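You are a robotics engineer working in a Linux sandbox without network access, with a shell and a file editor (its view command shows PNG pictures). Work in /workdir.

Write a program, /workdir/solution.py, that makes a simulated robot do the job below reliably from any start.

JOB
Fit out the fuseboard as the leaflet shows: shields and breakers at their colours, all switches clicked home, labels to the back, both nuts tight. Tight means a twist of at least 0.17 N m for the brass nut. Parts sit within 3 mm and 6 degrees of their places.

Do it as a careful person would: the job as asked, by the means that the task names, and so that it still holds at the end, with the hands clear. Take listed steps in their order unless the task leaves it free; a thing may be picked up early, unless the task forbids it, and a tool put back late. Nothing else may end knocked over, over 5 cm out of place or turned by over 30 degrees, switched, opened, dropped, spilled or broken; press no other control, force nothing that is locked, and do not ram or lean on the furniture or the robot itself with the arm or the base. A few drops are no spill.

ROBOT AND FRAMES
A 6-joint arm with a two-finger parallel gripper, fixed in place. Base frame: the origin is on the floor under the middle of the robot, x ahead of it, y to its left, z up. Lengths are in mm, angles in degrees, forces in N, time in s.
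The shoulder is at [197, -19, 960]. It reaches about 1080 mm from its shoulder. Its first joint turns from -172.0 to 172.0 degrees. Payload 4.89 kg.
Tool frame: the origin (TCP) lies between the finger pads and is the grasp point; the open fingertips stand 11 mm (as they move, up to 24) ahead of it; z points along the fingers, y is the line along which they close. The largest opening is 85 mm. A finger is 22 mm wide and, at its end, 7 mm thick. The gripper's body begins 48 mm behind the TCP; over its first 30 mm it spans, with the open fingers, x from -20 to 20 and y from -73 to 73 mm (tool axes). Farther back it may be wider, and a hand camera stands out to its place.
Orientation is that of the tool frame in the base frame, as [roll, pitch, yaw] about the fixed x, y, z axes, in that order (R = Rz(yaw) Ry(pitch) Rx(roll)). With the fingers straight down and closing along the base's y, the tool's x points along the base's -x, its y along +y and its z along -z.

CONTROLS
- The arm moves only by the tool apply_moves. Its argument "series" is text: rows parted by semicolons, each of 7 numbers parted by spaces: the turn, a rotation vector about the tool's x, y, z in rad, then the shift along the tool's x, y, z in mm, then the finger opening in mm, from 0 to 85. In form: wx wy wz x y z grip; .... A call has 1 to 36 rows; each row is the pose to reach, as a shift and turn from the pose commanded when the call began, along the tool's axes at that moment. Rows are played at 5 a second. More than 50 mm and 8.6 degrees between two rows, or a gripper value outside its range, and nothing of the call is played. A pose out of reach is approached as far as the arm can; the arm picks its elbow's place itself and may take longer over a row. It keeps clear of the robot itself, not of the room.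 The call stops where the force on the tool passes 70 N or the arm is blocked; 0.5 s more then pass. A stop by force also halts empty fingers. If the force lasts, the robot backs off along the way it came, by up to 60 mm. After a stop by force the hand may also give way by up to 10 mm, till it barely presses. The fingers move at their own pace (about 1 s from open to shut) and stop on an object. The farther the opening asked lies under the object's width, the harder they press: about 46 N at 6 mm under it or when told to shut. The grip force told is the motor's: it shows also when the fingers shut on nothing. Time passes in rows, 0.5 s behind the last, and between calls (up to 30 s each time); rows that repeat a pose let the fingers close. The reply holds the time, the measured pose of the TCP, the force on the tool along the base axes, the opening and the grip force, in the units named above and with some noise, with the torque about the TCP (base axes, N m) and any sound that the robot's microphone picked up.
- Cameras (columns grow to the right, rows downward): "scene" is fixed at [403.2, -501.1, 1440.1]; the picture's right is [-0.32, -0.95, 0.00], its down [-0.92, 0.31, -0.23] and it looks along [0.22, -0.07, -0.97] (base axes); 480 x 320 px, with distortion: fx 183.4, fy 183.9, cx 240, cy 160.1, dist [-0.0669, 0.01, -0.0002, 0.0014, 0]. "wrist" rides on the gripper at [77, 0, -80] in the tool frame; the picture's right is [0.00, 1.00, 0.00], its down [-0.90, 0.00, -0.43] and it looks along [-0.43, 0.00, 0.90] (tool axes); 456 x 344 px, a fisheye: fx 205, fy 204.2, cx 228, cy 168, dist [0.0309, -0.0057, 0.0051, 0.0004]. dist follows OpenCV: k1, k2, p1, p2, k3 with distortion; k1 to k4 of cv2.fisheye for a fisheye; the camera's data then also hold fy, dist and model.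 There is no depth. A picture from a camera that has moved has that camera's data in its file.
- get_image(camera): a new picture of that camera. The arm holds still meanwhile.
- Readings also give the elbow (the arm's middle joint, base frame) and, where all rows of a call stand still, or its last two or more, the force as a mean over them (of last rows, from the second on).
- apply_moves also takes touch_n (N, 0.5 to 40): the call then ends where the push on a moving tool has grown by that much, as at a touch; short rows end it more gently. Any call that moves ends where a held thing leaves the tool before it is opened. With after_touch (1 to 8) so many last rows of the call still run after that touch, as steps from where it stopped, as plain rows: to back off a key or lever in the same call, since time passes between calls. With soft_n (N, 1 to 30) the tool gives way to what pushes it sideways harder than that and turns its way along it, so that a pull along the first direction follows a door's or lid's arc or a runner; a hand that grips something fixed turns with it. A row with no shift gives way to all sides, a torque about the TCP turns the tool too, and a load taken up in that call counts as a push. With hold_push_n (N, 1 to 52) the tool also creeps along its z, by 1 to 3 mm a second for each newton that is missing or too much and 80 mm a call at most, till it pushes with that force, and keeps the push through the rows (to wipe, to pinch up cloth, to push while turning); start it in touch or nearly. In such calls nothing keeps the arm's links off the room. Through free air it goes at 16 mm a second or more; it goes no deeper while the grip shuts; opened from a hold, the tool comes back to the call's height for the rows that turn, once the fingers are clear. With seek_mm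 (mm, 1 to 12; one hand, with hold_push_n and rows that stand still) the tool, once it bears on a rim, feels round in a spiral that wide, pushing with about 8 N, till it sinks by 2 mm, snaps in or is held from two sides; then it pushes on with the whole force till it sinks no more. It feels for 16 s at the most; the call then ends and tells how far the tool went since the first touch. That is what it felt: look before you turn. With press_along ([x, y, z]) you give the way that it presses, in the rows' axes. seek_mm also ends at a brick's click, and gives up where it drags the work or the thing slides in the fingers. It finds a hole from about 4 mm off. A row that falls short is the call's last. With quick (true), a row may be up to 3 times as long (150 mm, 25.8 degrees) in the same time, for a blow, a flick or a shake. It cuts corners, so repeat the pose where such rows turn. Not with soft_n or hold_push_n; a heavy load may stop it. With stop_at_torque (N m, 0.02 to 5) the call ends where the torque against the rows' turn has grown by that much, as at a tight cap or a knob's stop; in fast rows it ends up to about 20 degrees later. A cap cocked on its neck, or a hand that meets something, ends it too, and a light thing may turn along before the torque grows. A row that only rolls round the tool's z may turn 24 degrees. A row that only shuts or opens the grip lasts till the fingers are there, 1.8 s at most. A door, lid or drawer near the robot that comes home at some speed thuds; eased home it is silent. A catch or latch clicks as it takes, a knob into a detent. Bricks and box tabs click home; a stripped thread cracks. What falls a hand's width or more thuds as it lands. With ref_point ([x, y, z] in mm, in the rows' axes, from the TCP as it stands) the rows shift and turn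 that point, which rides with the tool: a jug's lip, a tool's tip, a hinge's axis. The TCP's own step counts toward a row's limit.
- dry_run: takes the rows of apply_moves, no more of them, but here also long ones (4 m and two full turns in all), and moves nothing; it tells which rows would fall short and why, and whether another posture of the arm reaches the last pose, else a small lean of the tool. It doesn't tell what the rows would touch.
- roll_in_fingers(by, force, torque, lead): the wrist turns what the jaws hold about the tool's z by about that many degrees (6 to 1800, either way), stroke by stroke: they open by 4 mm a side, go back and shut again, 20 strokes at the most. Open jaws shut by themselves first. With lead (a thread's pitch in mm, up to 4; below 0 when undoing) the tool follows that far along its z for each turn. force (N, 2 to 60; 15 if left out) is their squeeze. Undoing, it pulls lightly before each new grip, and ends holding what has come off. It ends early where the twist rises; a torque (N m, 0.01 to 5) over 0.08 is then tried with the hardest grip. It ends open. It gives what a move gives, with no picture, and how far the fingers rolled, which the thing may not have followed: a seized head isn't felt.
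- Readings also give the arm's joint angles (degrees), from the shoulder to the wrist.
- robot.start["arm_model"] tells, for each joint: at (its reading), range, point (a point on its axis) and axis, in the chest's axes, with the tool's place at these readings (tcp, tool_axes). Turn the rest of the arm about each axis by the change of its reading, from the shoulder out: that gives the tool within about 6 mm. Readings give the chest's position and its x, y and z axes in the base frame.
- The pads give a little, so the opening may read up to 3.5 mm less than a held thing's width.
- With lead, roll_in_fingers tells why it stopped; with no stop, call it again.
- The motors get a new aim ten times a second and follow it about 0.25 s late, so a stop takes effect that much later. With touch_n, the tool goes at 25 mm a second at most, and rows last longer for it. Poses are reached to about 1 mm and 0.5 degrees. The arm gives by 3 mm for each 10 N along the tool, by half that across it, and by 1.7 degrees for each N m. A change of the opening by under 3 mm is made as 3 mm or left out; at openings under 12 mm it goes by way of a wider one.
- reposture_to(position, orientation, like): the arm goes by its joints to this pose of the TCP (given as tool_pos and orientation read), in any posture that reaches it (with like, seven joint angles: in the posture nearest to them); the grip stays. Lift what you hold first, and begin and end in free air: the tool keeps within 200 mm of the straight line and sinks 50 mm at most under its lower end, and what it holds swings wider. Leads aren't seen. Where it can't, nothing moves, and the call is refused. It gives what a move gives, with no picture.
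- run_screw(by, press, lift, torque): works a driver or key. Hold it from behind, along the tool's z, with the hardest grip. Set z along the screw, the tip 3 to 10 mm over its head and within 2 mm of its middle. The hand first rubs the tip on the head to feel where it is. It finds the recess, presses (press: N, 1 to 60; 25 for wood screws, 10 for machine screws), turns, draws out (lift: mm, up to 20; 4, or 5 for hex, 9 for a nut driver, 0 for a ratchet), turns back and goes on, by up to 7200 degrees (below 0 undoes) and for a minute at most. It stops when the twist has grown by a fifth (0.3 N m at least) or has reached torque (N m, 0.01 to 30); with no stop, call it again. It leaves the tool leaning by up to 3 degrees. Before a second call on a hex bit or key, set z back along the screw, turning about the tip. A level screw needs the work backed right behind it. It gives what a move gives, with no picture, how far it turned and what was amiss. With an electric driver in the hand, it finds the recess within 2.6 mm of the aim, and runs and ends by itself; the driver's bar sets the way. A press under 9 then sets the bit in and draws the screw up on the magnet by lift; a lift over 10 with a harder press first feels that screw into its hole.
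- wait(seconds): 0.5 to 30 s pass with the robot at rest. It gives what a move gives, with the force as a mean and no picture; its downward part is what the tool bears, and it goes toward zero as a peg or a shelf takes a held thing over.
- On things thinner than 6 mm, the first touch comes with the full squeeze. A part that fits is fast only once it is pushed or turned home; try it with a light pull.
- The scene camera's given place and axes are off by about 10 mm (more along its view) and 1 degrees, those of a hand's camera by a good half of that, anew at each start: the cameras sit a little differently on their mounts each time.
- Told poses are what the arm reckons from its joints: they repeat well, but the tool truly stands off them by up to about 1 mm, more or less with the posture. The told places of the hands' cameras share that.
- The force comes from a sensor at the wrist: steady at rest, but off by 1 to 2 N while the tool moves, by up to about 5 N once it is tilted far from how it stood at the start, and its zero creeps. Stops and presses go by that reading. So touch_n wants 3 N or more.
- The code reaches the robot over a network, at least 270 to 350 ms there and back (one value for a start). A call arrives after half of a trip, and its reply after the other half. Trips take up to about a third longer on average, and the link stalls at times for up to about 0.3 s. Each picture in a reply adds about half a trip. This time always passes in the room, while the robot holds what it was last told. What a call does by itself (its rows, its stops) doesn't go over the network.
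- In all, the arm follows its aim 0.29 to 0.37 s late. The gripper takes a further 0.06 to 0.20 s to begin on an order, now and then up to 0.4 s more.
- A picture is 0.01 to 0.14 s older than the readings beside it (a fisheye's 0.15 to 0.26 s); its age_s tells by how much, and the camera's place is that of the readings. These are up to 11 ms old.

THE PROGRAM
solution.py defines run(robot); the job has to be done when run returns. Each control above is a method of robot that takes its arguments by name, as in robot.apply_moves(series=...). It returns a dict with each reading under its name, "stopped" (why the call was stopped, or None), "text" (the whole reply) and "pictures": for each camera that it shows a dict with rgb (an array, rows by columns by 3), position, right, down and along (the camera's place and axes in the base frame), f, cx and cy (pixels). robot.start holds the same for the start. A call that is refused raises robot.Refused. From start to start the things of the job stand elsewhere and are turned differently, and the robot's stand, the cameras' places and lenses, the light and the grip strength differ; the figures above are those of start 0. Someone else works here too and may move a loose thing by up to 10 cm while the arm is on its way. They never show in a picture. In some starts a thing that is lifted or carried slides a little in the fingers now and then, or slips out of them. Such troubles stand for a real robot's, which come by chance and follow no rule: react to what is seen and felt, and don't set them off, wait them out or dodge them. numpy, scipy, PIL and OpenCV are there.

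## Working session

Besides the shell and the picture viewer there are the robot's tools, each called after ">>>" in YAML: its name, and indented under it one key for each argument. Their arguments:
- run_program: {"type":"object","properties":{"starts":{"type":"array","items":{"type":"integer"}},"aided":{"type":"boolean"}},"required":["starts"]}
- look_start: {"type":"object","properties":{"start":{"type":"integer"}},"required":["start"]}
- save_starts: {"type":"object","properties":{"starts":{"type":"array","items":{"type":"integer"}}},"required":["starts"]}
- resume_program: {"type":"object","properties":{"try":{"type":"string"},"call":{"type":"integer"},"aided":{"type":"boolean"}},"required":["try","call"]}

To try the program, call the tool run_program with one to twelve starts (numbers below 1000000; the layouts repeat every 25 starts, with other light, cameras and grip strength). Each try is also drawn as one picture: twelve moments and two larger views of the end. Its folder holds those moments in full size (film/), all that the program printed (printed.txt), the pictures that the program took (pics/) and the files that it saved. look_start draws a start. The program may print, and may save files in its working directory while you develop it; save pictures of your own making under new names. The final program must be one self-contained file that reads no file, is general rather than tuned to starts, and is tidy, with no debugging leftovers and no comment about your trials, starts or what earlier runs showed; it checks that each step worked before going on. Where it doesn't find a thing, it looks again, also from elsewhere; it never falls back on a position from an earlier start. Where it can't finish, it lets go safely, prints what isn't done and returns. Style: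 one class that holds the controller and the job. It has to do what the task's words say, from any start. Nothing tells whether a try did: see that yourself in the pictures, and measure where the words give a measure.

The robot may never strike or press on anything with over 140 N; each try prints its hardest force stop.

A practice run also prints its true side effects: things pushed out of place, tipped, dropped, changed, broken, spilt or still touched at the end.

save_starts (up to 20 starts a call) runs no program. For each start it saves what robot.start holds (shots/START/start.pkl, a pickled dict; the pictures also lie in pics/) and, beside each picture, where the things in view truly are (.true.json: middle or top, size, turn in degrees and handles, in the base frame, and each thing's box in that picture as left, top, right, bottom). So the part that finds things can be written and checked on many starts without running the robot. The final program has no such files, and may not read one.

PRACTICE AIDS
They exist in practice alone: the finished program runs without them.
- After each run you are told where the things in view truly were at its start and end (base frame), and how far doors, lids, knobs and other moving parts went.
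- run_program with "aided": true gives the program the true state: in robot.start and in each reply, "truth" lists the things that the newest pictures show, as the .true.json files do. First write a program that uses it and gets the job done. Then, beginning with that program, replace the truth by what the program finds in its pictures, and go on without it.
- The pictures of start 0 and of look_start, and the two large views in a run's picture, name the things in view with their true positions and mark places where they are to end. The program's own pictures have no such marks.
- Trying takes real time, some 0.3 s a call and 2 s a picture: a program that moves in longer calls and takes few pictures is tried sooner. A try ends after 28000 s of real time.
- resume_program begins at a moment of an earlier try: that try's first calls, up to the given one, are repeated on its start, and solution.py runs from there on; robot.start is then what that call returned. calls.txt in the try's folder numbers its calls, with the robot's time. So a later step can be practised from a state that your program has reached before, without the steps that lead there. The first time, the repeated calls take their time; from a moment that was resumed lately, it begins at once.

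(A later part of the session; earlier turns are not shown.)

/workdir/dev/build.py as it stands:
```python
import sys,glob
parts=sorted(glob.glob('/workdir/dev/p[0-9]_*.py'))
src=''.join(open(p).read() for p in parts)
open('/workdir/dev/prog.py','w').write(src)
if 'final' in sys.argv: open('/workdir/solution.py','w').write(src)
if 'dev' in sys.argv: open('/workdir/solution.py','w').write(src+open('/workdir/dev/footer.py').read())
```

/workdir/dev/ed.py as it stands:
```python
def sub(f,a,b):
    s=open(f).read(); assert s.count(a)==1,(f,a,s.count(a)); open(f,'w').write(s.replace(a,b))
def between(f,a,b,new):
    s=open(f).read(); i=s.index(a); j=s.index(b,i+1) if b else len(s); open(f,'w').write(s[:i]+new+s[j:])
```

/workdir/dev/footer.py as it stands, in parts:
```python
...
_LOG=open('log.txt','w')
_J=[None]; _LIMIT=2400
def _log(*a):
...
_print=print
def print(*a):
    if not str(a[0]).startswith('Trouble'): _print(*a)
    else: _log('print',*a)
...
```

>>> run_program:
  starts: [1,2,3,6,7,8,10,14,17,18,22,23]
  aided: true

```text
start 1: the program crashed; ended at 28 s after 18 calls; force stops 0; side effects: none; picture: runs/015_start1/film.png
truly, at the start (base frame, mm): green shield middle [594.0, -171.0, 753.0], turned -141.0 degrees; red shield middle [477.0, -314.0, 758.0], turned 31.0 degrees; yellow shield middle [466.0, -193.0, 758.0], turned -135.0 degrees; blue shield middle [510.0, -93.0, 756.0], turned -158.0 degrees; orange shield middle [531.0, -233.0, 758.0], turned -173.0 degrees; white shield middle [423.0, -235.0, 758.0], turned -135.0 degrees; cover frame middle [270.0, -400.0, 757.0], turned -135.0 degrees; green-labelled breaker middle [165.0, -699.0, 787.0], turned -135.0 degrees; red-labelled breaker middle [78.0, -515.0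, 763.0], turned -19.0 degrees; yellow-labelled breaker middle [122.0, -741.0, 787.0], turned -135.0 degrees; blue-labelled breaker middle [14.0, -574.0, 763.0], turned -60.0 degrees; orange-labelled breaker middle [80.0, -614.0, 787.0], turned -135.0 degrees; white-labelled breaker middle [207.0, -657.0, 787.0], turned -135.0 degrees; main switch block middle [701.0, -278.0, 767.0], turned 45.0 degrees; brass nut middle [552.0, -374.0, 761.0], turned 31.0 degrees; brass nut middle [645.0, -419.0, 752.0], turned 40.0 degrees
truly, at the end (base frame, mm): green shield middle [594.0, -171.0, 753.0], turned -141.0 degrees; red shield middle [477.0, -314.0, 758.0], turned 31.0 degrees; yellow shield middle [466.0, -193.0, 758.0], turned -135.0 degrees; blue shield middle [510.0, -93.0, 756.0], turned -158.0 degrees; orange shield middle [531.0, -233.0, 758.0], turned -173.0 degrees; white shield middle [423.0, -235.0, 758.0], turned -135.0 degrees; cover frame middle [270.0, -400.0, 757.0], turned -135.0 degrees; green-labelled breaker middle [165.0, -699.0, 787.0], turned -135.0 degrees; red-labelled breaker middle [78.0, -515.0, 763.0], turned -19.0 degrees; yellow-labelled breaker middle [122.0, -741.0, 787.0], turned -135.0 degrees; blue-labelled breaker middle [14.0, -574.0, 763.0], turned -60.0 degrees; orange-labelled breaker middle [80.0, -614.0, 787.0], turned -135.0 degrees; white-labelled breaker middle [207.0, -657.0, 787.0], turned -135.0 degrees; main switch block middle [701.0, -278.0, 767.0], turned 45.0 degrees; brass nut middle [552.0, -374.0, 761.0], turned 31.0 degrees; brass nut middle [645.0, -419.0, 752.0], turned 40.0 degrees
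Traceback (most recent call last):
  File "solution.py", line 1780, in run
    j.run()
    ~~~~~^^
  File "solution.py", line 1690, in run
    self.work()
    ~~~~~~~~~^^
  File "solution.py", line 1667, in work
    views = self.find_board()
  File "solution.py", line 1753, in find_board
    r=super().find_board(); _log('board',untwist(s.board).round(1),untwist(s.correction).round(1)); return r
                            ~~~~^^^^^^^^^^^^^^^^^^^^^^^^^^^^^^^^^^^^^^^^^^^^^^^^^^^^^^^^^^^^^^^^^^
  File "solution.py", line 1708, in _log
    print('%4.0f'%getattr(_J[0],'now',0),*a,file=_LOG,flush=True)
    ~~~~~^^^^^^^^^^^^^^^^^^^^^^^^^^^^^^^^^^^^^^^^^^^^^^^^^^^^^^^^
TypeError: print() got an unexpected keyword argument 'file'

During handling of the above exception, another exception occurred:

Traceback (most recent call last):
  File "solution.py", line 1782, in run
    _log(_tb.format_exc()); print(_tb.format_exc()[-200:])
    ~~~~^^^^^^^^^^^^^^^^^^
  File "solution.py", line 1708, in _log
    print('%4.0f'%getattr(_J[0],'now',0),*a,file=_LOG,flush=True)
    ~~~~~^^^^^^^^^^^^^^^^^^^^^^^^^^^^^^^^^^^^^^^^^^^^^^^^^^^^^^^^
TypeError: print() got an unexpected keyword argument 'file'

start 2: the program crashed; ended at 27 s after 18 calls; force stops 0; side effects: none; picture: runs/015_start2/film.png
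truly, at the start (base frame, mm): green shield middle [646.0, -319.0, 758.0], turned -156.0 degrees; red shield middle [526.0, -408.0, 758.0], turned -135.0 degrees; yellow shield middle [467.0, -269.0, 758.0], turned 116.0 degrees; blue shield middle [549.0, -249.0, 758.0], turned 11.0 degrees; orange shield middle [568.0, -366.0, 758.0], turned -135.0 degrees; white shield middle [410.0, -320.0, 758.0], turned -124.0 degrees; cover frame middle [305.0, -506.0, 757.0], turned -135.0 degrees; green-labelled breaker middle [200.0, -805.0, 787.0], turned -135.0 degrees; red-labelled breaker middle [201.0, -705.0, 786.0], turned -109.0 degrees; yellow-labelled breaker middle [157.0, -847.0, 787.0], turned -135.0 degrees; blue-labelled breaker middle [73.0, -763.0, 787.0], turned -135.0 degrees; orange-labelled breaker middle [32.0, -684.0, 763.0], turned -7.0 degrees; white-labelled breaker middle [242.0, -763.0, 787.0], turned -135.0 degrees; main switch block middle [701.0, -474.0, 770.0], turned -46.0 degrees; brass nut middle [627.0, -440.0, 761.0], turned -21.0 degrees; brass nut middle [600.0, -498.0, 761.0], turned -165.0 degrees
truly, at the end (base frame, mm): yellow shield middle [467.0, -269.0, 758.0], turned 116.0 degrees; white shield middle [410.0, -320.0, 758.0], turned -124.0 degrees; cover frame middle [305.0, -506.0, 757.0], turned -135.0 degrees; green-labelled breaker middle [200.0, -805.0, 787.0], turned -135.0 degrees; red-labelled breaker middle [201.0, -705.0, 786.0], turned -109.0 degrees; yellow-labelled breaker middle [157.0, -847.0, 787.0], turned -135.0 degrees; blue-labelled breaker middle [73.0, -763.0, 787.0], turned -135.0 degrees; orange-labelled breaker middle [32.0, -684.0, 763.0], turned -7.0 degrees; white-labelled breaker middle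 [242.0, -763.0, 787.0], turned -135.0 degrees; main switch block middle [701.0, -474.0, 770.0], turned -46.0 degrees; brass nut middle [627.0, -440.0, 761.0], turned -21.0 degrees; brass nut middle [600.0, -498.0, 761.0], turned -165.0 degrees; spare fuseboard middle [411.0, -611.0, 787.0], turned -135.0 degrees; grey work board middle [368.0, -569.0, 758.0], turned -135.0 degrees; leaflet middle [545.0, -799.0, 873.0], turned -134.0 degrees
Traceback (most recent call last):
  File "solution.py", line 1780, in run
    j.run()
    ~~~~~^^
  File "solution.py", line 1690, in run
    self.work()
    ~~~~~~~~~^^
  File "solution.py", line 1667, in work
    views = self.find_board()
  File "solution.py", line 1753, in find_board
    r=super().find_board(); _log('board',untwist(s.board).round(1),untwist(s.correction).round(1)); return r
                            ~~~~^^^^^^^^^^^^^^^^^^^^^^^^^^^^^^^^^^^^^^^^^^^^^^^^^^^^^^^^^^^^^^^^^^
  File "solution.py", line 1708, in _log
    print('%4.0f'%getattr(_J[0],'now',0),*a,file=_LOG,flush=True)
    ~~~~~^^^^^^^^^^^^^^^^^^^^^^^^^^^^^^^^^^^^^^^^^^^^^^^^^^^^^^^^
TypeError: print() got an unexpected keyword argument 'file'

During handling of the above exception, another exception occurred:

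Traceback (most recent call last):
  File "solution.py", line 1782, in run
    _log(_tb.format_exc()); print(_tb.format_exc()[-200:])
    ~~~~^^^^^^^^^^^^^^^^^^
  File "solution.py", line 1708, in _log
    print('%4.0f'%getattr(_J[0],'now',0),*a,file=_LOG,flush=True)
    ~~~~~^^^^^^^^^^^^^^^^^^^^^^^^^^^^^^^^^^^^^^^^^^^^^^^^^^^^^^^^
TypeError: print() got an unexpected keyword argument 'file'

start 3: the program crashed; ended at 30 s after 18 calls; force stops 0; side effects: none; picture: runs/015_start3/film.png
truly, at the start (base frame, mm): green shield middle [666.0, -295.0, 758.0], turned 166.0 degrees; red shield middle [561.0, -373.0, 758.0], turned -135.0 degrees; yellow shield middle [558.0, -279.0, 758.0], turned 104.0 degrees; blue shield middle [545.0, -194.0, 758.0], turned 34.0 degrees; orange shield middle [604.0, -330.0, 758.0], turned -135.0 degrees; white shield middle [487.0, -248.0, 758.0], turned 123.0 degrees; cover frame middle [341.0, -471.0, 757.0], turned -135.0 degrees; green-labelled breaker middle [235.0, -770.0, 787.0], turned -135.0 degrees; red-labelled breaker middle [216.0, -651.0, 787.0], turned -77.0 degrees; yellow-labelled breaker middle [180.0, -817.0, 787.0], turned 126.0 degrees; blue-labelled breaker middle [46.0, -698.0, 763.0], turned -82.0 degrees; orange-labelled breaker middle [95.0, -616.0, 763.0], turned 147.0 degrees; white-labelled breaker middle [278.0, -727.0, 787.0], turned -135.0 degrees; main switch block middle [754.0, -333.0, 768.0], turned 45.0 degrees; brass nut middle [632.0, -415.0, 761.0], turned -135.0 degrees; brass nut middle [692.0, -430.0, 761.0], turned -99.0 degrees
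truly, at the end (base frame, mm): red shield middle [561.0, -373.0, 758.0], turned -135.0 degrees; yellow shield middle [558.0, -279.0, 758.0], turned 104.0 degrees; blue shield middle [545.0, -194.0, 758.0], turned 34.0 degrees; white shield middle [487.0, -248.0, 758.0], turned 123.0 degrees; cover frame middle [341.0, -471.0, 757.0], turned -135.0 degrees; green-labelled breaker middle [235.0, -770.0, 787.0], turned -135.0 degrees; red-labelled breaker middle [216.0, -651.0, 787.0], turned -77.0 degrees; yellow-labelled breaker middle [180.0, -817.0, 787.0], turned 126.0 degrees; blue-labelled breaker middle [46.0, -698.0, 763.0], turned -82.0 degrees; orange-labelled breaker middle [95.0, -616.0, 763.0], turned 147.0 degrees; white-labelled breaker middle [278.0, -727.0, 787.0], turned -135.0 degrees; main switch block middle [754.0, -333.0, 768.0], turned 45.0 degrees; brass nut middle [632.0, -415.0, 761.0], turned -135.0 degrees; brass nut middle [692.0, -430.0, 761.0], turned -99.0 degrees; spare fuseboard middle [446.0, -576.0, 787.0], turned -135.0 degrees; grey work board middle [404.0, -534.0, 758.0], turned -135.0 degrees
Traceback (most recent call last):
  File "solution.py", line 1780, in run
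    j.run()
    ~~~~~^^
  File "solution.py", line 1690, in run
    self.work()
    ~~~~~~~~~^^
  File "solution.py", line 1667, in work
    views = self.find_board()
  File "solution.py", line 1753, in find_board
    r=super().find_board(); _log('board',untwist(s.board).round(1),untwist(s.correction).round(1)); return r
                            ~~~~^^^^^^^^^^^^^^^^^^^^^^^^^^^^^^^^^^^^^^^^^^^^^^^^^^^^^^^^^^^^^^^^^^
  File "solution.py", line 1708, in _log
    print('%4.0f'%getattr(_J[0],'now',0),*a,file=_LOG,flush=True)
    ~~~~~^^^^^^^^^^^^^^^^^^^^^^^^^^^^^^^^^^^^^^^^^^^^^^^^^^^^^^^^
TypeError: print() got an unexpected keyword argument 'file'

During handling of the above exception, another exception occurred:

Traceback (most recent call last):
  File "solution.py", line 1782, in run
    _log(_tb.format_exc()); print(_tb.format_exc()[-200:])
    ~~~~^^^^^^^^^^^^^^^^^^
  File "solution.py", line 1708, in _log
    print('%4.0f'%getattr(_J[0],'now',0),*a,file=_LOG,flush=True)
    ~~~~~^^^^^^^^^^^^^^^^^^^^^^^^^^^^^^^^^^^^^^^^^^^^^^^^^^^^^^^^
TypeError: print() got an unexpected keyword argument 'file'

start 6: the program crashed; ended at 28 s after 18 calls; force stops 0; side effects: none; picture: runs/015_start6/film.png
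truly, at the start (base frame, mm): green shield middle [540.0, -323.0, 758.0], turned -135.0 degrees; red shield middle [455.0, -408.0, 758.0], turned -135.0 degrees; yellow shield middle [421.0, -283.0, 758.0], turned -136.0 degrees; blue shield middle [478.0, -204.0, 757.0], turned -66.0 degrees; orange shield middle [498.0, -366.0, 758.0], turned -135.0 degrees; white shield middle [375.0, -341.0, 758.0], turned -97.0 degrees; cover frame middle [234.0, -506.0, 757.0], turned -135.0 degrees; green-labelled breaker middle [129.0, -805.0, 787.0], turned -135.0 degrees; red-labelled breaker middle [41.0, -619.0, 763.0], turned -25.0 degrees; yellow-labelled breaker middle [87.0, -847.0, 787.0], turned -135.0 degrees; blue-labelled breaker middle [-40.0, -681.0, 763.0], turned 150.0 degrees; orange-labelled breaker middle [64.0, -750.0, 787.0], turned 20.0 degrees; white-labelled breaker middle [172.0, -763.0, 787.0], turned -135.0 degrees; main switch block middle [676.0, -425.0, 770.0], turned -4.0 degrees; brass nut middle [591.0, -491.0, 761.0], turned 108.0 degrees; brass nut middle [655.0, -480.0, 752.0], turned 51.0 degrees
truly, at the end (base frame, mm): green shield middle [540.0, -323.0, 758.0], turned -135.0 degrees; red shield middle [455.0, -408.0, 758.0], turned -135.0 degrees; orange shield middle [498.0, -366.0, 758.0], turned -135.0 degrees; white shield middle [375.0, -341.0, 758.0], turned -97.0 degrees; cover frame middle [234.0, -506.0, 757.0], turned -135.0 degrees; green-labelled breaker middle [129.0, -805.0, 787.0], turned -135.0 degrees; red-labelled breaker middle [41.0, -619.0, 763.0], turned -25.0 degrees; yellow-labelled breaker middle [87.0, -847.0, 787.0], turned -135.0 degrees; blue-labelled breaker middle [-40.0, -681.0, 763.0], turned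 150.0 degrees; orange-labelled breaker middle [64.0, -750.0, 787.0], turned 20.0 degrees; white-labelled breaker middle [172.0, -763.0, 787.0], turned -135.0 degrees; spare fuseboard middle [340.0, -611.0, 787.0], turned -135.0 degrees; grey work board middle [298.0, -569.0, 758.0], turned -135.0 degrees; leaflet middle [494.0, -780.0, 873.0], turned -132.0 degrees; scrap tray middle [723.0, -331.0, 751.0], turned -135.0 degrees
Traceback (most recent call last):
  File "solution.py", line 1780, in run
    j.run()
    ~~~~~^^
  File "solution.py", line 1690, in run
    self.work()
    ~~~~~~~~~^^
  File "solution.py", line 1667, in work
    views = self.find_board()
  File "solution.py", line 1753, in find_board
    r=super().find_board(); _log('board',untwist(s.board).round(1),untwist(s.correction).round(1)); return r
                            ~~~~^^^^^^^^^^^^^^^^^^^^^^^^^^^^^^^^^^^^^^^^^^^^^^^^^^^^^^^^^^^^^^^^^^
  File "solution.py", line 1708, in _log
    print('%4.0f'%getattr(_J[0],'now',0),*a,file=_LOG,flush=True)
    ~~~~~^^^^^^^^^^^^^^^^^^^^^^^^^^^^^^^^^^^^^^^^^^^^^^^^^^^^^^^^
TypeError: print() got an unexpected keyword argument 'file'

During handling of the above exception, another exception occurred:

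Traceback (most recent call last):
  File "solution.py", line 1782, in run
    _log(_tb.format_exc()); print(_tb.format_exc()[-200:])
    ~~~~^^^^^^^^^^^^^^^^^^
  File "solution.py", line 1708, in _log
    print('%4.0f'%getattr(_J[0],'now',0),*a,file=_LOG,flush=True)
    ~~~~~^^^^^^^^^^^^^^^^^^^^^^^^^^^^^^^^^^^^^^^^^^^^^^^^^^^^^^^^
TypeError: print() got an unexpected keyword argument 'file'

start 7: the program crashed; ended at 30 s after 18 calls; force stops 0; side effects: none; picture: runs/015_start7/film.png
truly, at the start (base frame, mm): green shield middle [593.0, -381.0, 754.0], turned -169.0 degrees; red shield middle [422.0, -462.0, 758.0], turned -139.0 degrees; yellow shield middle [424.0, -380.0, 758.0], turned -136.0 degrees; blue shield middle [461.0, -283.0, 758.0], turned 129.0 degrees; orange shield middle [497.0, -437.0, 758.0], turned -135.0 degrees; white shield middle [368.0, -400.0, 758.0], turned 64.0 degrees; cover frame middle [234.0, -577.0, 757.0], turned -135.0 degrees; green-labelled breaker middle [129.0, -876.0, 787.0], turned -135.0 degrees; red-labelled breaker middle [87.0, -748.0, 787.0], turned -135.0 degrees; yellow-labelled breaker middle [87.0, -918.0, 787.0], turned -135.0 degrees; blue-labelled breaker middle [2.0, -833.0, 787.0], turned -135.0 degrees; orange-labelled breaker middle [-3.0, -744.0, 763.0], turned -51.0 degrees; white-labelled breaker middle [171.0, -833.0, 787.0], turned -135.0 degrees; main switch block middle [600.0, -483.0, 791.0], turned -135.0 degrees; brass nut middle [496.0, -552.0, 761.0], turned -163.0 degrees; brass nut middle [578.0, -546.0, 761.0], turned -142.0 degrees
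truly, at the end (base frame, mm): red shield middle [422.0, -462.0, 758.0], turned -139.0 degrees; white shield middle [368.0, -400.0, 758.0], turned 64.0 degrees; cover frame middle [234.0, -577.0, 757.0], turned -135.0 degrees; green-labelled breaker middle [129.0, -876.0, 787.0], turned -135.0 degrees; red-labelled breaker middle [87.0, -748.0, 787.0], turned -135.0 degrees; yellow-labelled breaker middle [87.0, -918.0, 787.0], turned -135.0 degrees; blue-labelled breaker middle [2.0, -833.0, 787.0], turned -135.0 degrees; orange-labelled breaker middle [-3.0, -744.0, 763.0], turned -51.0 degrees; white-labelled breaker middle [171.0, -833.0, 787.0], turned -135.0 degrees; main switch block middle [600.0, -483.0, 791.0], turned -135.0 degrees; brass nut middle [496.0, -552.0, 761.0], turned -163.0 degrees; spare fuseboard middle [340.0, -682.0, 787.0], turned -135.0 degrees; grey work board middle [298.0, -640.0, 758.0], turned -135.0 degrees; leaflet middle [527.0, -820.0, 873.0], turned -136.0 degrees; scrap tray middle [723.0, -402.0, 751.0], turned -135.0 degrees
Traceback (most recent call last):
  File "solution.py", line 1780, in run
    j.run()
    ~~~~~^^
  File "solution.py", line 1690, in run
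    self.work()
    ~~~~~~~~~^^
  File "solution.py", line 1667, in work
    views = self.find_board()
  File "solution.py", line 1753, in find_board
    r=super().find_board(); _log('board',untwist(s.board).round(1),untwist(s.correction).round(1)); return r
                            ~~~~^^^^^^^^^^^^^^^^^^^^^^^^^^^^^^^^^^^^^^^^^^^^^^^^^^^^^^^^^^^^^^^^^^
  File "solution.py", line 1708, in _log
    print('%4.0f'%getattr(_J[0],'now',0),*a,file=_LOG,flush=True)
    ~~~~~^^^^^^^^^^^^^^^^^^^^^^^^^^^^^^^^^^^^^^^^^^^^^^^^^^^^^^^^
TypeError: print() got an unexpected keyword argument 'file'

During handling of the above exception, another exception occurred:

Traceback (most recent call last):
  File "solution.py", line 1782, in run
    _log(_tb.format_exc()); print(_tb.format_exc()[-200:])
    ~~~~^^^^^^^^^^^^^^^^^^
  File "solution.py", line 1708, in _log
    print('%4.0f'%getattr(_J[0],'now',0),*a,file=_LOG,flush=True)
    ~~~~~^^^^^^^^^^^^^^^^^^^^^^^^^^^^^^^^^^^^^^^^^^^^^^^^^^^^^^^^
TypeError: print() got an unexpected keyword argument 'file'

start 8: the program crashed; ended at 30 s after 18 calls; force stops 0; side effects: none; picture: runs/015_start8/film.png
truly, at the start (base frame, mm): green shield middle [696.0, -270.0, 755.0], turned -30.0 degrees; red shield middle [560.0, -383.0, 758.0], turned -112.0 degrees; yellow shield middle [536.0, -263.0, 758.0], turned -135.0 degrees; blue shield middle [579.0, -221.0, 758.0], turned -135.0 degrees; orange shield middle [604.0, -330.0, 758.0], turned -135.0 degrees; white shield middle [472.0, -300.0, 758.0], turned -78.0 degrees; cover frame middle [341.0, -471.0, 757.0], turned -135.0 degrees; green-labelled breaker middle [235.0, -770.0, 787.0], turned -135.0 degrees; red-labelled breaker middle [193.0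, -642.0, 787.0], turned -135.0 degrees; yellow-labelled breaker middle [193.0, -812.0, 787.0], turned -135.0 degrees; blue-labelled breaker middle [66.0, -673.0, 763.0], turned -37.0 degrees; orange-labelled breaker middle [112.0, -622.0, 763.0], turned 59.0 degrees; white-labelled breaker middle [278.0, -727.0, 787.0], turned -135.0 degrees; main switch block middle [772.0, -410.0, 770.0], turned -49.0 degrees; brass nut middle [632.0, -415.0, 761.0], turned -135.0 degrees; brass nut middle [634.0, -526.0, 761.0], turned -93.0 degrees
truly, at the end (base frame, mm): red shield middle [560.0, -383.0, 758.0], turned -112.0 degrees; orange shield middle [604.0, -330.0, 758.0], turned -135.0 degrees; white shield middle [472.0, -300.0, 758.0], turned -78.0 degrees; cover frame middle [341.0, -471.0, 757.0], turned -135.0 degrees; green-labelled breaker middle [235.0, -770.0, 787.0], turned -135.0 degrees; red-labelled breaker middle [193.0, -642.0, 787.0], turned -135.0 degrees; yellow-labelled breaker middle [193.0, -812.0, 787.0], turned -135.0 degrees; blue-labelled breaker middle [66.0, -673.0, 763.0], turned -37.0 degrees; orange-labelled breaker middle [112.0, -622.0, 763.0], turned 59.0 degrees; white-labelled breaker middle [278.0, -727.0, 787.0], turned -135.0 degrees; main switch block middle [772.0, -410.0, 770.0], turned -49.0 degrees; brass nut middle [634.0, -526.0, 761.0], turned -93.0 degrees; spare fuseboard middle [446.0, -576.0, 787.0], turned -135.0 degrees; grey work board middle [404.0, -534.0, 758.0], turned -135.0 degrees; leaflet middle [604.0, -742.0, 873.0], turned -133.0 degrees
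Traceback (most recent call last):
  File "solution.py", line 1780, in run
    j.run()
    ~~~~~^^
  File "solution.py", line 1690, in run
    self.work()
    ~~~~~~~~~^^
  File "solution.py", line 1667, in work
    views = self.find_board()
  File "solution.py", line 1753, in find_board
    r=super().find_board(); _log('board',untwist(s.board).round(1),untwist(s.correction).round(1)); return r
                            ~~~~^^^^^^^^^^^^^^^^^^^^^^^^^^^^^^^^^^^^^^^^^^^^^^^^^^^^^^^^^^^^^^^^^^
  File "solution.py", line 1708, in _log
    print('%4.0f'%getattr(_J[0],'now',0),*a,file=_LOG,flush=True)
    ~~~~~^^^^^^^^^^^^^^^^^^^^^^^^^^^^^^^^^^^^^^^^^^^^^^^^^^^^^^^^
TypeError: print() got an unexpected keyword argument 'file'

During handling of the above exception, another exception occurred:

Traceback (most recent call last):
  File "solution.py", line 1782, in run
    _log(_tb.format_exc()); print(_tb.format_exc()[-200:])
    ~~~~^^^^^^^^^^^^^^^^^^
  File "solution.py", line 1708, in _log
    print('%4.0f'%getattr(_J[0],'now',0),*a,file=_LOG,flush=True)
    ~~~~~^^^^^^^^^^^^^^^^^^^^^^^^^^^^^^^^^^^^^^^^^^^^^^^^^^^^^^^^
TypeError: print() got an unexpected keyword argument 'file'

start 10: the program crashed; ended at 29 s after 18 calls; force stops 0; side effects: none; picture: runs/015_start10/film.png
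truly, at the start (base frame, mm): green shield middle [646.0, -217.0, 758.0], turned -135.0 degrees; red shield middle [561.0, -302.0, 758.0], turned -135.0 degrees; yellow shield middle [531.0, -175.0, 758.0], turned -115.0 degrees; blue shield middle [604.0, -150.0, 758.0], turned 130.0 degrees; orange shield middle [604.0, -260.0, 758.0], turned -135.0 degrees; white shield middle [460.0, -201.0, 758.0], turned -107.0 degrees; cover frame middle [340.0, -400.0, 757.0], turned -135.0 degrees; green-labelled breaker middle [235.0, -699.0, 787.0], turned -135.0 degrees; red-labelled breaker middle [230.0, -623.0, 763.0], turned -34.0 degrees; yellow-labelled breaker middle [193.0, -741.0, 787.0], turned -135.0 degrees; blue-labelled breaker middle [49.0, -623.0, 763.0], turned -148.0 degrees; orange-labelled breaker middle [150.0, -614.0, 787.0], turned -135.0 degrees; white-labelled breaker middle [278.0, -657.0, 787.0], turned -135.0 degrees; main switch block middle [783.0, -354.0, 767.0], turned -45.0 degrees; brass nut middle [651.0, -341.0, 761.0], turned 75.0 degrees; brass nut middle [711.0, -390.0, 761.0], turned -40.0 degrees
truly, at the end (base frame, mm): red shield middle [561.0, -302.0, 758.0], turned -135.0 degrees; yellow shield middle [531.0, -175.0, 758.0], turned -115.0 degrees; blue shield middle [604.0, -150.0, 758.0], turned 130.0 degrees; white shield middle [460.0, -201.0, 758.0], turned -107.0 degrees; cover frame middle [340.0, -400.0, 757.0], turned -135.0 degrees; green-labelled breaker middle [235.0, -699.0, 787.0], turned -135.0 degrees; red-labelled breaker middle [230.0, -623.0, 763.0], turned -34.0 degrees; yellow-labelled breaker middle [193.0, -741.0, 787.0], turned -135.0 degrees; blue-labelled breaker middle [49.0, -623.0, 763.0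], turned -148.0 degrees; orange-labelled breaker middle [150.0, -614.0, 787.0], turned -135.0 degrees; white-labelled breaker middle [278.0, -657.0, 787.0], turned -135.0 degrees; main switch block middle [783.0, -354.0, 767.0], turned -45.0 degrees; brass nut middle [711.0, -390.0, 761.0], turned -40.0 degrees; spare fuseboard middle [446.0, -505.0, 787.0], turned -135.0 degrees; grey work board middle [404.0, -463.0, 758.0], turned -135.0 degrees; leaflet middle [620.0, -658.0, 873.0], turned -133.0 degrees
Traceback (most recent call last):
  File "solution.py", line 1780, in run
    j.run()
    ~~~~~^^
  File "solution.py", line 1690, in run
    self.work()
    ~~~~~~~~~^^
  File "solution.py", line 1667, in work
    views = self.find_board()
  File "solution.py", line 1753, in find_board
    r=super().find_board(); _log('board',untwist(s.board).round(1),untwist(s.correction).round(1)); return r
                            ~~~~^^^^^^^^^^^^^^^^^^^^^^^^^^^^^^^^^^^^^^^^^^^^^^^^^^^^^^^^^^^^^^^^^^
  File "solution.py", line 1708, in _log
    print('%4.0f'%getattr(_J[0],'now',0),*a,file=_LOG,flush=True)
    ~~~~~^^^^^^^^^^^^^^^^^^^^^^^^^^^^^^^^^^^^^^^^^^^^^^^^^^^^^^^^
TypeError: print() got an unexpected keyword argument 'file'

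During handling of the above exception, another exception occurred:

Traceback (most recent call last):
  File "solution.py", line 1782, in run
    _log(_tb.format_exc()); print(_tb.format_exc()[-200:])
    ~~~~^^^^^^^^^^^^^^^^^^
  File "solution.py", line 1708, in _log
    print('%4.0f'%getattr(_J[0],'now',0),*a,file=_LOG,flush=True)
    ~~~~~^^^^^^^^^^^^^^^^^^^^^^^^^^^^^^^^^^^^^^^^^^^^^^^^^^^^^^^^
TypeError: print() got an unexpected keyword argument 'file'

start 14: the program crashed; ended at 29 s after 18 calls; force stops 0; side effects: none; picture: runs/015_start14/film.png
truly, at the start (base frame, mm): green shield middle [573.0, -220.0, 754.0], turned 77.0 degrees; red shield middle [455.0, -338.0, 758.0], turned -135.0 degrees; yellow shield middle [418.0, -187.0, 758.0], turned -134.0 degrees; blue shield middle [513.0, -160.0, 755.0], turned 146.0 degrees; orange shield middle [497.0, -295.0, 758.0], turned -135.0 degrees; white shield middle [406.0, -284.0, 758.0], turned 151.0 degrees; cover frame middle [228.0, -426.0, 757.0], turned -127.0 degrees; green-labelled breaker middle [129.0, -734.0, 787.0], turned -135.0 degrees; red-labelled breaker middle [35.0, -563.0, 763.0], turned -90.0 degrees; yellow-labelled breaker middle [87.0, -777.0, 787.0], turned -135.0 degrees; blue-labelled breaker middle [-37.0, -646.0, 763.0], turned -51.0 degrees; orange-labelled breaker middle [74.0, -709.0, 763.0], turned -52.0 degrees; white-labelled breaker middle [171.0, -692.0, 787.0], turned -135.0 degrees; main switch block middle [584.0, -350.0, 791.0], turned 103.0 degrees; brass nut middle [547.0, -400.0, 761.0], turned 36.0 degrees; brass nut middle [617.0, -416.0, 761.0], turned 2.0 degrees
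truly, at the end (base frame, mm): green shield middle [573.0, -220.0, 754.0], turned 77.0 degrees; red shield middle [455.0, -338.0, 758.0], turned -135.0 degrees; orange shield middle [497.0, -295.0, 758.0], turned -135.0 degrees; white shield middle [406.0, -284.0, 758.0], turned 151.0 degrees; cover frame middle [228.0, -426.0, 757.0], turned -127.0 degrees; green-labelled breaker middle [129.0, -734.0, 787.0], turned -135.0 degrees; red-labelled breaker middle [35.0, -563.0, 763.0], turned -90.0 degrees; yellow-labelled breaker middle [87.0, -777.0, 787.0], turned -135.0 degrees; blue-labelled breaker middle [-37.0, -646.0, 763.0], turned -51.0 degrees; orange-labelled breaker middle [74.0, -709.0, 763.0], turned -52.0 degrees; white-labelled breaker middle [171.0, -692.0, 787.0], turned -135.0 degrees; spare fuseboard middle [340.0, -541.0, 787.0], turned -135.0 degrees; grey work board middle [298.0, -498.0, 758.0], turned -135.0 degrees; leaflet middle [485.0, -718.0, 873.0], turned -135.0 degrees
Traceback (most recent call last):
  File "solution.py", line 1780, in run
    j.run()
    ~~~~~^^
  File "solution.py", line 1690, in run
    self.work()
    ~~~~~~~~~^^
  File "solution.py", line 1667, in work
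    views = self.find_board()
  File "solution.py", line 1753, in find_board
    r=super().find_board(); _log('board',untwist(s.board).round(1),untwist(s.correction).round(1)); return r
                            ~~~~^^^^^^^^^^^^^^^^^^^^^^^^^^^^^^^^^^^^^^^^^^^^^^^^^^^^^^^^^^^^^^^^^^
  File "solution.py", line 1708, in _log
    print('%4.0f'%getattr(_J[0],'now',0),*a,file=_LOG,flush=True)
    ~~~~~^^^^^^^^^^^^^^^^^^^^^^^^^^^^^^^^^^^^^^^^^^^^^^^^^^^^^^^^
TypeError: print() got an unexpected keyword argument 'file'

During handling of the above exception, another exception occurred:

Traceback (most recent call last):
  File "solution.py", line 1782, in run
    _log(_tb.format_exc()); print(_tb.format_exc()[-200:])
    ~~~~^^^^^^^^^^^^^^^^^^
  File "solution.py", line 1708, in _log
    print('%4.0f'%getattr(_J[0],'now',0),*a,file=_LOG,flush=True)
    ~~~~~^^^^^^^^^^^^^^^^^^^^^^^^^^^^^^^^^^^^^^^^^^^^^^^^^^^^^^^^
TypeError: print() got an unexpected keyword argument 'file'

start 17: the program crashed; ended at 31 s after 18 calls; force stops 0; side effects: none; picture: runs/015_start17/film.png
truly, at the start (base frame, mm): green shield middle [729.0, -235.0, 755.0], turned 82.0 degrees; red shield middle [597.0, -338.0, 758.0], turned -135.0 degrees; yellow shield middle [572.0, -228.0, 758.0], turned -135.0 degrees; blue shield middle [590.0, -136.0, 758.0], turned 108.0 degrees; orange shield middle [683.0, -286.0, 758.0], turned -155.0 degrees; white shield middle [529.0, -270.0, 758.0], turned -135.0 degrees; cover frame middle [376.0, -435.0, 757.0], turned -135.0 degrees; green-labelled breaker middle [271.0, -734.0, 787.0], turned -135.0 degrees; red-labelled breaker middle [266.0, -555.0, 775.0], turned 49.0 degrees; yellow-labelled breaker middle [228.0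, -777.0, 787.0], turned -135.0 degrees; blue-labelled breaker middle [187.0, -730.0, 763.0], turned -43.0 degrees; orange-labelled breaker middle [138.0, -615.0, 763.0], turned -60.0 degrees; white-labelled breaker middle [313.0, -692.0, 787.0], turned -135.0 degrees; main switch block middle [774.0, -397.0, 771.0], turned -45.0 degrees; brass nut middle [672.0, -344.0, 761.0], turned 132.0 degrees; brass nut middle [680.0, -492.0, 761.0], turned -37.0 degrees
truly, at the end (base frame, mm): green shield middle [729.0, -235.0, 755.0], turned 82.0 degrees; red shield middle [597.0, -338.0, 758.0], turned -135.0 degrees; orange shield middle [683.0, -286.0, 758.0], turned -155.0 degrees; white shield middle [529.0, -270.0, 758.0], turned -135.0 degrees; cover frame middle [376.0, -435.0, 757.0], turned -135.0 degrees; green-labelled breaker middle [271.0, -734.0, 787.0], turned -135.0 degrees; red-labelled breaker middle [266.0, -555.0, 775.0], turned 49.0 degrees; yellow-labelled breaker middle [228.0, -777.0, 787.0], turned -135.0 degrees; blue-labelled breaker middle [187.0, -730.0, 763.0], turned -43.0 degrees; orange-labelled breaker middle [138.0, -615.0, 763.0], turned -60.0 degrees; white-labelled breaker middle [313.0, -692.0, 787.0], turned -135.0 degrees; main switch block middle [774.0, -397.0, 771.0], turned -45.0 degrees; brass nut middle [680.0, -492.0, 761.0], turned -37.0 degrees; spare fuseboard middle [481.0, -540.0, 787.0], turned -135.0 degrees; grey work board middle [439.0, -498.0, 758.0], turned -135.0 degrees; leaflet middle [652.0, -711.0, 874.0], turned -134.0 degrees
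Traceback (most recent call last):
  File "solution.py", line 1780, in run
    j.run()
    ~~~~~^^
  File "solution.py", line 1690, in run
    self.work()
    ~~~~~~~~~^^
  File "solution.py", line 1667, in work
    views = self.find_board()
  File "solution.py", line 1753, in find_board
    r=super().find_board(); _log('board',untwist(s.board).round(1),untwist(s.correction).round(1)); return r
                            ~~~~^^^^^^^^^^^^^^^^^^^^^^^^^^^^^^^^^^^^^^^^^^^^^^^^^^^^^^^^^^^^^^^^^^
  File "solution.py", line 1708, in _log
    print('%4.0f'%getattr(_J[0],'now',0),*a,file=_LOG,flush=True)
    ~~~~~^^^^^^^^^^^^^^^^^^^^^^^^^^^^^^^^^^^^^^^^^^^^^^^^^^^^^^^^
TypeError: print() got an unexpected keyword argument 'file'

During handling of the above exception, another exception occurred:

Traceback (most recent call last):
  File "solution.py", line 1782, in run
    _log(_tb.format_exc()); print(_tb.format_exc()[-200:])
    ~~~~^^^^^^^^^^^^^^^^^^
  File "solution.py", line 1708, in _log
    print('%4.0f'%getattr(_J[0],'now',0),*a,file=_LOG,flush=True)
    ~~~~~^^^^^^^^^^^^^^^^^^^^^^^^^^^^^^^^^^^^^^^^^^^^^^^^^^^^^^^^
TypeError: print() got an unexpected keyword argument 'file'

start 18: the program crashed; ended at 31 s after 20 calls; force stops 0; side effects: none; picture: runs/015_start18/film.png
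truly, at the start (base frame, mm): green shield middle [694.0, -219.0, 758.0], turned 177.0 degrees; red shield middle [597.0, -338.0, 758.0], turned -135.0 degrees; yellow shield middle [555.0, -204.0, 758.0], turned 92.0 degrees; blue shield middle [602.0, -131.0, 758.0], turned 34.0 degrees; orange shield middle [626.0, -289.0, 758.0], turned -126.0 degrees; white shield middle [529.0, -270.0, 758.0], turned -135.0 degrees; cover frame middle [376.0, -435.0, 757.0], turned -135.0 degrees; green-labelled breaker middle [271.0, -734.0, 787.0], turned -135.0 degrees; red-labelled breaker middle [203.0, -551.0, 763.0], turned -50.0 degrees; yellow-labelled breaker middle [228.0, -777.0, 787.0], turned -135.0 degrees; blue-labelled breaker middle [100.0, -625.0, 763.0], turned 54.0 degrees; orange-labelled breaker middle [186.0, -649.0, 787.0], turned -135.0 degrees; white-labelled breaker middle [313.0, -692.0, 787.0], turned -135.0 degrees; main switch block middle [672.0, -308.0, 778.0], turned 142.0 degrees; brass nut middle [667.0, -380.0, 761.0], turned -135.0 degrees; brass nut middle [739.0, -402.0, 761.0], turned -176.0 degrees
truly, at the end (base frame, mm): green shield middle [694.0, -219.0, 758.0], turned 177.0 degrees; red shield middle [597.0, -338.0, 758.0], turned -135.0 degrees; white shield middle [529.0, -270.0, 758.0], turned -135.0 degrees; cover frame middle [376.0, -435.0, 757.0], turned -135.0 degrees; green-labelled breaker middle [271.0, -734.0, 787.0], turned -135.0 degrees; red-labelled breaker middle [203.0, -551.0, 763.0], turned -50.0 degrees; yellow-labelled breaker middle [228.0, -777.0, 787.0], turned -135.0 degrees; blue-labelled breaker middle [100.0, -625.0, 763.0], turned 54.0 degrees; orange-labelled breaker middle [186.0, -649.0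, 787.0], turned -135.0 degrees; white-labelled breaker middle [313.0, -692.0, 787.0], turned -135.0 degrees; main switch block middle [672.0, -308.0, 778.0], turned 142.0 degrees; spare fuseboard middle [481.0, -540.0, 787.0], turned -135.0 degrees; grey work board middle [439.0, -498.0, 758.0], turned -135.0 degrees; leaflet middle [647.0, -696.0, 873.0], turned -135.0 degrees
Traceback (most recent call last):
  File "solution.py", line 1780, in run
    j.run()
    ~~~~~^^
  File "solution.py", line 1690, in run
    self.work()
    ~~~~~~~~~^^
  File "solution.py", line 1667, in work
    views = self.find_board()
  File "solution.py", line 1753, in find_board
    r=super().find_board(); _log('board',untwist(s.board).round(1),untwist(s.correction).round(1)); return r
                            ~~~~^^^^^^^^^^^^^^^^^^^^^^^^^^^^^^^^^^^^^^^^^^^^^^^^^^^^^^^^^^^^^^^^^^
  File "solution.py", line 1708, in _log
    print('%4.0f'%getattr(_J[0],'now',0),*a,file=_LOG,flush=True)
    ~~~~~^^^^^^^^^^^^^^^^^^^^^^^^^^^^^^^^^^^^^^^^^^^^^^^^^^^^^^^^
TypeError: print() got an unexpected keyword argument 'file'

During handling of the above exception, another exception occurred:

Traceback (most recent call last):
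  File "solution.py", line 1782, in run
    _log(_tb.format_exc()); print(_tb.format_exc()[-200:])
    ~~~~^^^^^^^^^^^^^^^^^^
  File "solution.py", line 1708, in _log
    print('%4.0f'%getattr(_J[0],'now',0),*a,file=_LOG,flush=True)
    ~~~~~^^^^^^^^^^^^^^^^^^^^^^^^^^^^^^^^^^^^^^^^^^^^^^^^^^^^^^^^
TypeError: print() got an unexpected keyword argument 'file'

start 22: the program crashed; ended at 29 s after 18 calls; force stops 0; side effects: none; picture: runs/015_start22/film.png
truly, at the start (base frame, mm): green shield middle [646.0, -217.0, 758.0], turned -135.0 degrees; red shield middle [543.0, -308.0, 758.0], turned -147.0 degrees; yellow shield middle [536.0, -193.0, 758.0], turned -135.0 degrees; blue shield middle [598.0, -164.0, 758.0], turned -57.0 degrees; orange shield middle [604.0, -260.0, 758.0], turned -135.0 degrees; white shield middle [494.0, -235.0, 758.0], turned -135.0 degrees; cover frame middle [341.0, -400.0, 757.0], turned -135.0 degrees; green-labelled breaker middle [237.0, -701.0, 787.0], turned -138.0 degrees; red-labelled breaker middle [110.0, -552.0, 763.0], turned 64.0 degrees; yellow-labelled breaker middle [193.0, -741.0, 787.0], turned -135.0 degrees; blue-labelled breaker middle [108.0, -657.0, 787.0], turned -135.0 degrees; orange-labelled breaker middle [193.0, -659.0, 773.0], turned 169.0 degrees; white-labelled breaker middle [278.0, -656.0, 787.0], turned -135.0 degrees; main switch block middle [694.0, -369.0, 770.0], turned -52.0 degrees; brass nut middle [600.0, -380.0, 761.0], turned 46.0 degrees; brass nut middle [617.0, -484.0, 761.0], turned 138.0 degrees
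truly, at the end (base frame, mm): green shield middle [646.0, -217.0, 758.0], turned -135.0 degrees; red shield middle [543.0, -308.0, 758.0], turned -147.0 degrees; yellow shield middle [536.0, -193.0, 758.0], turned -135.0 degrees; blue shield middle [598.0, -164.0, 758.0], turned -57.0 degrees; white shield middle [494.0, -235.0, 758.0], turned -135.0 degrees; cover frame middle [341.0, -400.0, 757.0], turned -135.0 degrees; green-labelled breaker middle [237.0, -701.0, 787.0], turned -138.0 degrees; red-labelled breaker middle [110.0, -552.0, 763.0], turned 64.0 degrees; yellow-labelled breaker middle [193.0, -741.0, 787.0], turned -135.0 degrees; blue-labelled breaker middle [108.0, -657.0, 787.0], turned -135.0 degrees; orange-labelled breaker middle [193.0, -659.0, 773.0], turned 169.0 degrees; white-labelled breaker middle [278.0, -656.0, 787.0], turned -135.0 degrees; main switch block middle [694.0, -369.0, 770.0], turned -52.0 degrees; brass nut middle [600.0, -380.0, 761.0], turned 46.0 degrees; brass nut middle [617.0, -484.0, 761.0], turned 138.0 degrees; spare fuseboard middle [446.0, -505.0, 787.0], turned -135.0 degrees
Traceback (most recent call last):
  File "solution.py", line 1780, in run
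    j.run()
    ~~~~~^^
  File "solution.py", line 1690, in run
    self.work()
    ~~~~~~~~~^^
  File "solution.py", line 1667, in work
    views = self.find_board()
  File "solution.py", line 1753, in find_board
    r=super().find_board(); _log('board',untwist(s.board).round(1),untwist(s.correction).round(1)); return r
                            ~~~~^^^^^^^^^^^^^^^^^^^^^^^^^^^^^^^^^^^^^^^^^^^^^^^^^^^^^^^^^^^^^^^^^^
  File "solution.py", line 1708, in _log
    print('%4.0f'%getattr(_J[0],'now',0),*a,file=_LOG,flush=True)
    ~~~~~^^^^^^^^^^^^^^^^^^^^^^^^^^^^^^^^^^^^^^^^^^^^^^^^^^^^^^^^
TypeError: print() got an unexpected keyword argument 'file'

During handling of the above exception, another exception occurred:

Traceback (most recent call last):
  File "solution.py", line 1782, in run
    _log(_tb.format_exc()); print(_tb.format_exc()[-200:])
    ~~~~^^^^^^^^^^^^^^^^^^
  File "solution.py", line 1708, in _log
    print('%4.0f'%getattr(_J[0],'now',0),*a,file=_LOG,flush=True)
    ~~~~~^^^^^^^^^^^^^^^^^^^^^^^^^^^^^^^^^^^^^^^^^^^^^^^^^^^^^^^^
TypeError: print() got an unexpected keyword argument 'file'

start 23: the program crashed; ended at 29 s after 18 calls; force stops 0; side effects: none; picture: runs/015_start23/film.png
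truly, at the start (base frame, mm): green shield middle [611.0, -323.0, 758.0], turned -135.0 degrees; red shield middle [526.0, -408.0, 758.0], turned -135.0 degrees; yellow shield middle [501.0, -299.0, 758.0], turned -135.0 degrees; blue shield middle [515.0, -206.0, 758.0], turned -21.0 degrees; orange shield middle [568.0, -366.0, 758.0], turned -135.0 degrees; white shield middle [451.0, -304.0, 758.0], turned -135.0 degrees; cover frame middle [305.0, -506.0, 757.0], turned -135.0 degrees; green-labelled breaker middle [200.0, -805.0, 787.0], turned -135.0 degrees; red-labelled breaker middle [149.0, -646.0, 787.0], turned -103.0 degrees; yellow-labelled breaker middle [149.0, -858.0, 787.0], turned -44.0 degrees; blue-labelled breaker middle [27.0, -726.0, 763.0], turned -83.0 degrees; orange-labelled breaker middle [72.0, -664.0, 763.0], turned -75.0 degrees; white-labelled breaker middle [242.0, -763.0, 787.0], turned -135.0 degrees; main switch block middle [689.0, -518.0, 766.0], turned -45.0 degrees; brass nut middle [584.0, -443.0, 761.0], turned -44.0 degrees; brass nut middle [613.0, -541.0, 761.0], turned -148.0 degrees
truly, at the end (base frame, mm): red shield middle [526.0, -408.0, 758.0], turned -135.0 degrees; yellow shield middle [501.0, -299.0, 758.0], turned -135.0 degrees; blue shield middle [515.0, -206.0, 758.0], turned -21.0 degrees; orange shield middle [568.0, -366.0, 758.0], turned -135.0 degrees; white shield middle [451.0, -304.0, 758.0], turned -135.0 degrees; cover frame middle [305.0, -506.0, 757.0], turned -135.0 degrees; green-labelled breaker middle [200.0, -805.0, 787.0], turned -135.0 degrees; red-labelled breaker middle [149.0, -646.0, 787.0], turned -103.0 degrees; yellow-labelled breaker middle [149.0, -858.0, 787.0], turned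 -44.0 degrees; blue-labelled breaker middle [27.0, -726.0, 763.0], turned -83.0 degrees; orange-labelled breaker middle [72.0, -664.0, 763.0], turned -75.0 degrees; white-labelled breaker middle [242.0, -763.0, 787.0], turned -135.0 degrees; brass nut middle [613.0, -541.0, 761.0], turned -148.0 degrees; spare fuseboard middle [411.0, -611.0, 787.0], turned -135.0 degrees; grey work board middle [369.0, -569.0, 758.0], turned -135.0 degrees; leaflet middle [565.0, -774.0, 873.0], turned -134.0 degrees
Traceback (most recent call last):
  File "solution.py", line 1780, in run
    j.run()
    ~~~~~^^
  File "solution.py", line 1690, in run
    self.work()
    ~~~~~~~~~^^
  File "solution.py", line 1667, in work
    views = self.find_board()
  File "solution.py", line 1753, in find_board
    r=super().find_board(); _log('board',untwist(s.board).round(1),untwist(s.correction).round(1)); return r
                            ~~~~^^^^^^^^^^^^^^^^^^^^^^^^^^^^^^^^^^^^^^^^^^^^^^^^^^^^^^^^^^^^^^^^^^
  File "solution.py", line 1708, in _log
    print('%4.0f'%getattr(_J[0],'now',0),*a,file=_LOG,flush=True)
    ~~~~~^^^^^^^^^^^^^^^^^^^^^^^^^^^^^^^^^^^^^^^^^^^^^^^^^^^^^^^^
TypeError: print() got an unexpected keyword argument 'file'

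During handling of the above exception, another exception occurred:

Traceback (most recent call last):
  File "solution.py", line 1782, in run
    _log(_tb.format_exc()); print(_tb.format_exc()[-200:])
    ~~~~^^^^^^^^^^^^^^^^^^
  File "solution.py", line 1708, in _log
    print('%4.0f'%getattr(_J[0],'now',0),*a,file=_LOG,flush=True)
    ~~~~~^^^^^^^^^^^^^^^^^^^^^^^^^^^^^^^^^^^^^^^^^^^^^^^^^^^^^^^^
TypeError: print() got an unexpected keyword argument 'file'
```

```bash
cd /workdir/dev; python - <<'E'
from ed import *
sub('footer.py',"    print('%4.0f'%getattr(_J[0],'now',0)","    _print('%4.0f'%getattr(_J[0],'now',0)")
sub('footer.py',"_LIMIT=2400","_LIMIT=130")
E
python build.py dev
```

```text
(no output)
```

>>> run_program:
  starts: [1]
  aided: true

```text
start 1: the program ran to its end; ended at 139 s after 71 calls; force stops 0; side effects: none; picture: runs/016_start1/film.png
truly, at the start (base frame, mm): green shield middle [594.0, -171.0, 753.0], turned -141.0 degrees; red shield middle [477.0, -314.0, 758.0], turned 31.0 degrees; yellow shield middle [466.0, -193.0, 758.0], turned -135.0 degrees; blue shield middle [510.0, -93.0, 756.0], turned -158.0 degrees; orange shield middle [531.0, -233.0, 758.0], turned -173.0 degrees; white shield middle [423.0, -235.0, 758.0], turned -135.0 degrees; cover frame middle [270.0, -400.0, 757.0], turned -135.0 degrees; green-labelled breaker middle [165.0, -699.0, 787.0], turned -135.0 degrees; red-labelled breaker middle [78.0, -515.0, 763.0], turned -19.0 degrees; yellow-labelled breaker middle [122.0, -741.0, 787.0], turned -135.0 degrees; blue-labelled breaker middle [14.0, -574.0, 763.0], turned -60.0 degrees; orange-labelled breaker middle [80.0, -614.0, 787.0], turned -135.0 degrees; white-labelled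 breaker middle [207.0, -657.0, 787.0], turned -135.0 degrees; main switch block middle [701.0, -278.0, 767.0], turned 45.0 degrees; brass nut middle [552.0, -374.0, 761.0], turned 31.0 degrees; brass nut middle [645.0, -419.0, 752.0], turned 40.0 degrees
truly, at the end (base frame, mm): green shield middle [548.0, -308.0, 758.0], turned 75.0 degrees; red shield middle [477.0, -314.0, 758.0], turned 31.0 degrees; yellow shield middle [466.0, -193.0, 758.0], turned -135.0 degrees; blue shield middle [510.0, -93.0, 756.0], turned -158.0 degrees; orange shield middle [531.0, -233.0, 758.0], turned -173.0 degrees; white shield middle [423.0, -235.0, 758.0], turned -135.0 degrees; cover frame middle [270.0, -400.0, 757.0], turned -135.0 degrees; green-labelled breaker middle [165.0, -699.0, 787.0], turned -135.0 degrees; red-labelled breaker middle [78.0, -515.0, 763.0], turned -17.0 degrees; yellow-labelled breaker middle [122.0, -741.0, 787.0], turned -135.0 degrees; blue-labelled breaker middle [14.0, -574.0, 763.0], turned -58.0 degrees; orange-labelled breaker middle [80.0, -614.0, 787.0], turned -135.0 degrees; white-labelled breaker middle [207.0, -657.0, 787.0], turned -135.0 degrees; main switch block middle [701.0, -278.0, 767.0], turned 45.0 degrees; brass nut middle [552.0, -374.0, 761.0], turned 31.0 degrees; brass nut middle [645.0, -419.0, 752.0], turned 40.0 degrees
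f.advance(place)
    ~~~~~~~~~~~~^^^^^^^
  File "solution.py", line 1761, in advance
    if s.now>_LIMIT: raise RuntimeError('time')
                     ^^^^^^^^^^^^^^^^^^^^^^^^^^
RuntimeError: time

robot 138 s, real 171 s, cpu 10 s, 41 calls, 31 pics
```

```bash
cd /workdir; cut -c1-200 runs/016_start1/log.txt | head -40
```

```text
  27 board [ 383.3 -513.5  750.6   -0.     0.  -135.1] [  4.6  -3.8 -12.6  -0.3  -0.2   0.3]
  81     search cover want 1: q0.95(0.3 -160.8 5.2|-1 0 0)
  81     search breaker want 6: q0.92(286.4 -22.6 36.0|1 -1 -0) q0.90(226.1 -23.4 36.4|0 -1 1) q0.88(347.1 -22.2 35.4|1 -1 -0) q0.85(286.1 -143.0 36.1|-0 0 -1) q0.83(304.6 -218.1 10.9|-101 -39 -101) q
  81     search main want 1: q0.76(-391.1 56.4 17.0|-70 -71 -95)
  81     search green_sh want 1: q0.67(-389.9 -93.7 -2.9|-8 4 174)
  81     search red_sh want 1: q0.99(-206.9 -75.7 6.6|-2 -1 166)
  81     search yellow_sh want 1: q0.98(-285.0 -169.4 6.8|-1 1 -180)
  81     search blue_sh want 1: q0.95(-386.1 -208.9 4.4|-36 -7 156)
  81     search orange_sh want 1: q0.98(-303.2 -95.0 6.5|-0 -0 -38)
  81     search white_sh want 1: q0.89(-224.7 -169.2 6.8|0 1 -180)
  81     search nut want 2: q0.97(-218.2 19.8 9.9|-4 -0 -166) q0.77(-251.7 120.9 1.0|72 65 -71)
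  81 == advance green shield call 51
  97     follow green_sh v[26, 27] q0.61 a3646 (-389.4 -93.6 -2.3|-10 -1 173) moved 0.8/3.5 ERR(2 0 -5 t7/42)
  97     follow orange_sh v[26, 27] q0.99 a3251 (-302.9 -95.5 6.7|0 -1 -38) moved 0.6/0.9 ERR(-0 -1 -1 t1/0)
  97   pick green_sh (-389.4 -93.6 -2.3|-10 -1 173) w58/74 lean 7/0 -> (-258.0 -27.0 7.0|-0 -0 90)
 103     follow green_sh v[28] q0.69 a1930 (-389.0 -94.1 -1.6|-4 5 175) moved 0.9/6.1 ERR(2 -0 -4 t4/42)
 111     gap 58.0 (-389.7 -93.8 -2.9|0 -0 174)  ERR(1 0 -5 t0/42)
 117     follow_in_hand green_sh v29 q0.34 a3511 (-257.7 -28.6 31.9|-10 10 90) moved 1.9/13.3 ERR(-0 -3 -5 t13/42) prior ERR(-0 -2 -5 t0/42)
 120     follow_in_hand green_sh v30 q0.77 a2158 (-257.6 -25.0 35.2|-22 22 88) moved 4.8/27.3 ERR(-0 0 -0 t27/29) prior ERR(-0 -2 -5 t0/29)
 123     follow_in_hand green_sh v31 q0.76 a1851 (-257.6 -24.0 29.1|-6 7 90) moved 3.7/8.1 ERR(1 3 -2 t8/2) prior ERR(1 0 -0 t0/2)
 123 print Trouble: a shield has shifted too far in the fingers
 123 !! TROUBLE a shield has shifted too far in the fingers
 135     call (-264.7 -30.8 22.4) F [ 0.4 -0.6 -0.2] g 58.0 row 23: TOUCH; the commanded pose now lies on the row's line
 138 Traceback (most recent call last):
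  File "solution.py", line 1780, in run
    j.run()
    ~~~~~^^
  File "solution.py", line 1690, in run
    self.work()
    ~~~~~~~~~^^
  File "solution.py", line 1682, in work
    self.advance(place)
    ~~~~~~~~~~~~^^^^^^^
  File "solution.py", line 1761, in advance
    if s.now>_LIMIT: raise RuntimeError('time')
                     ^^^^^^^^^^^^^^^^^^^^^^^^^^
RuntimeError: time
```

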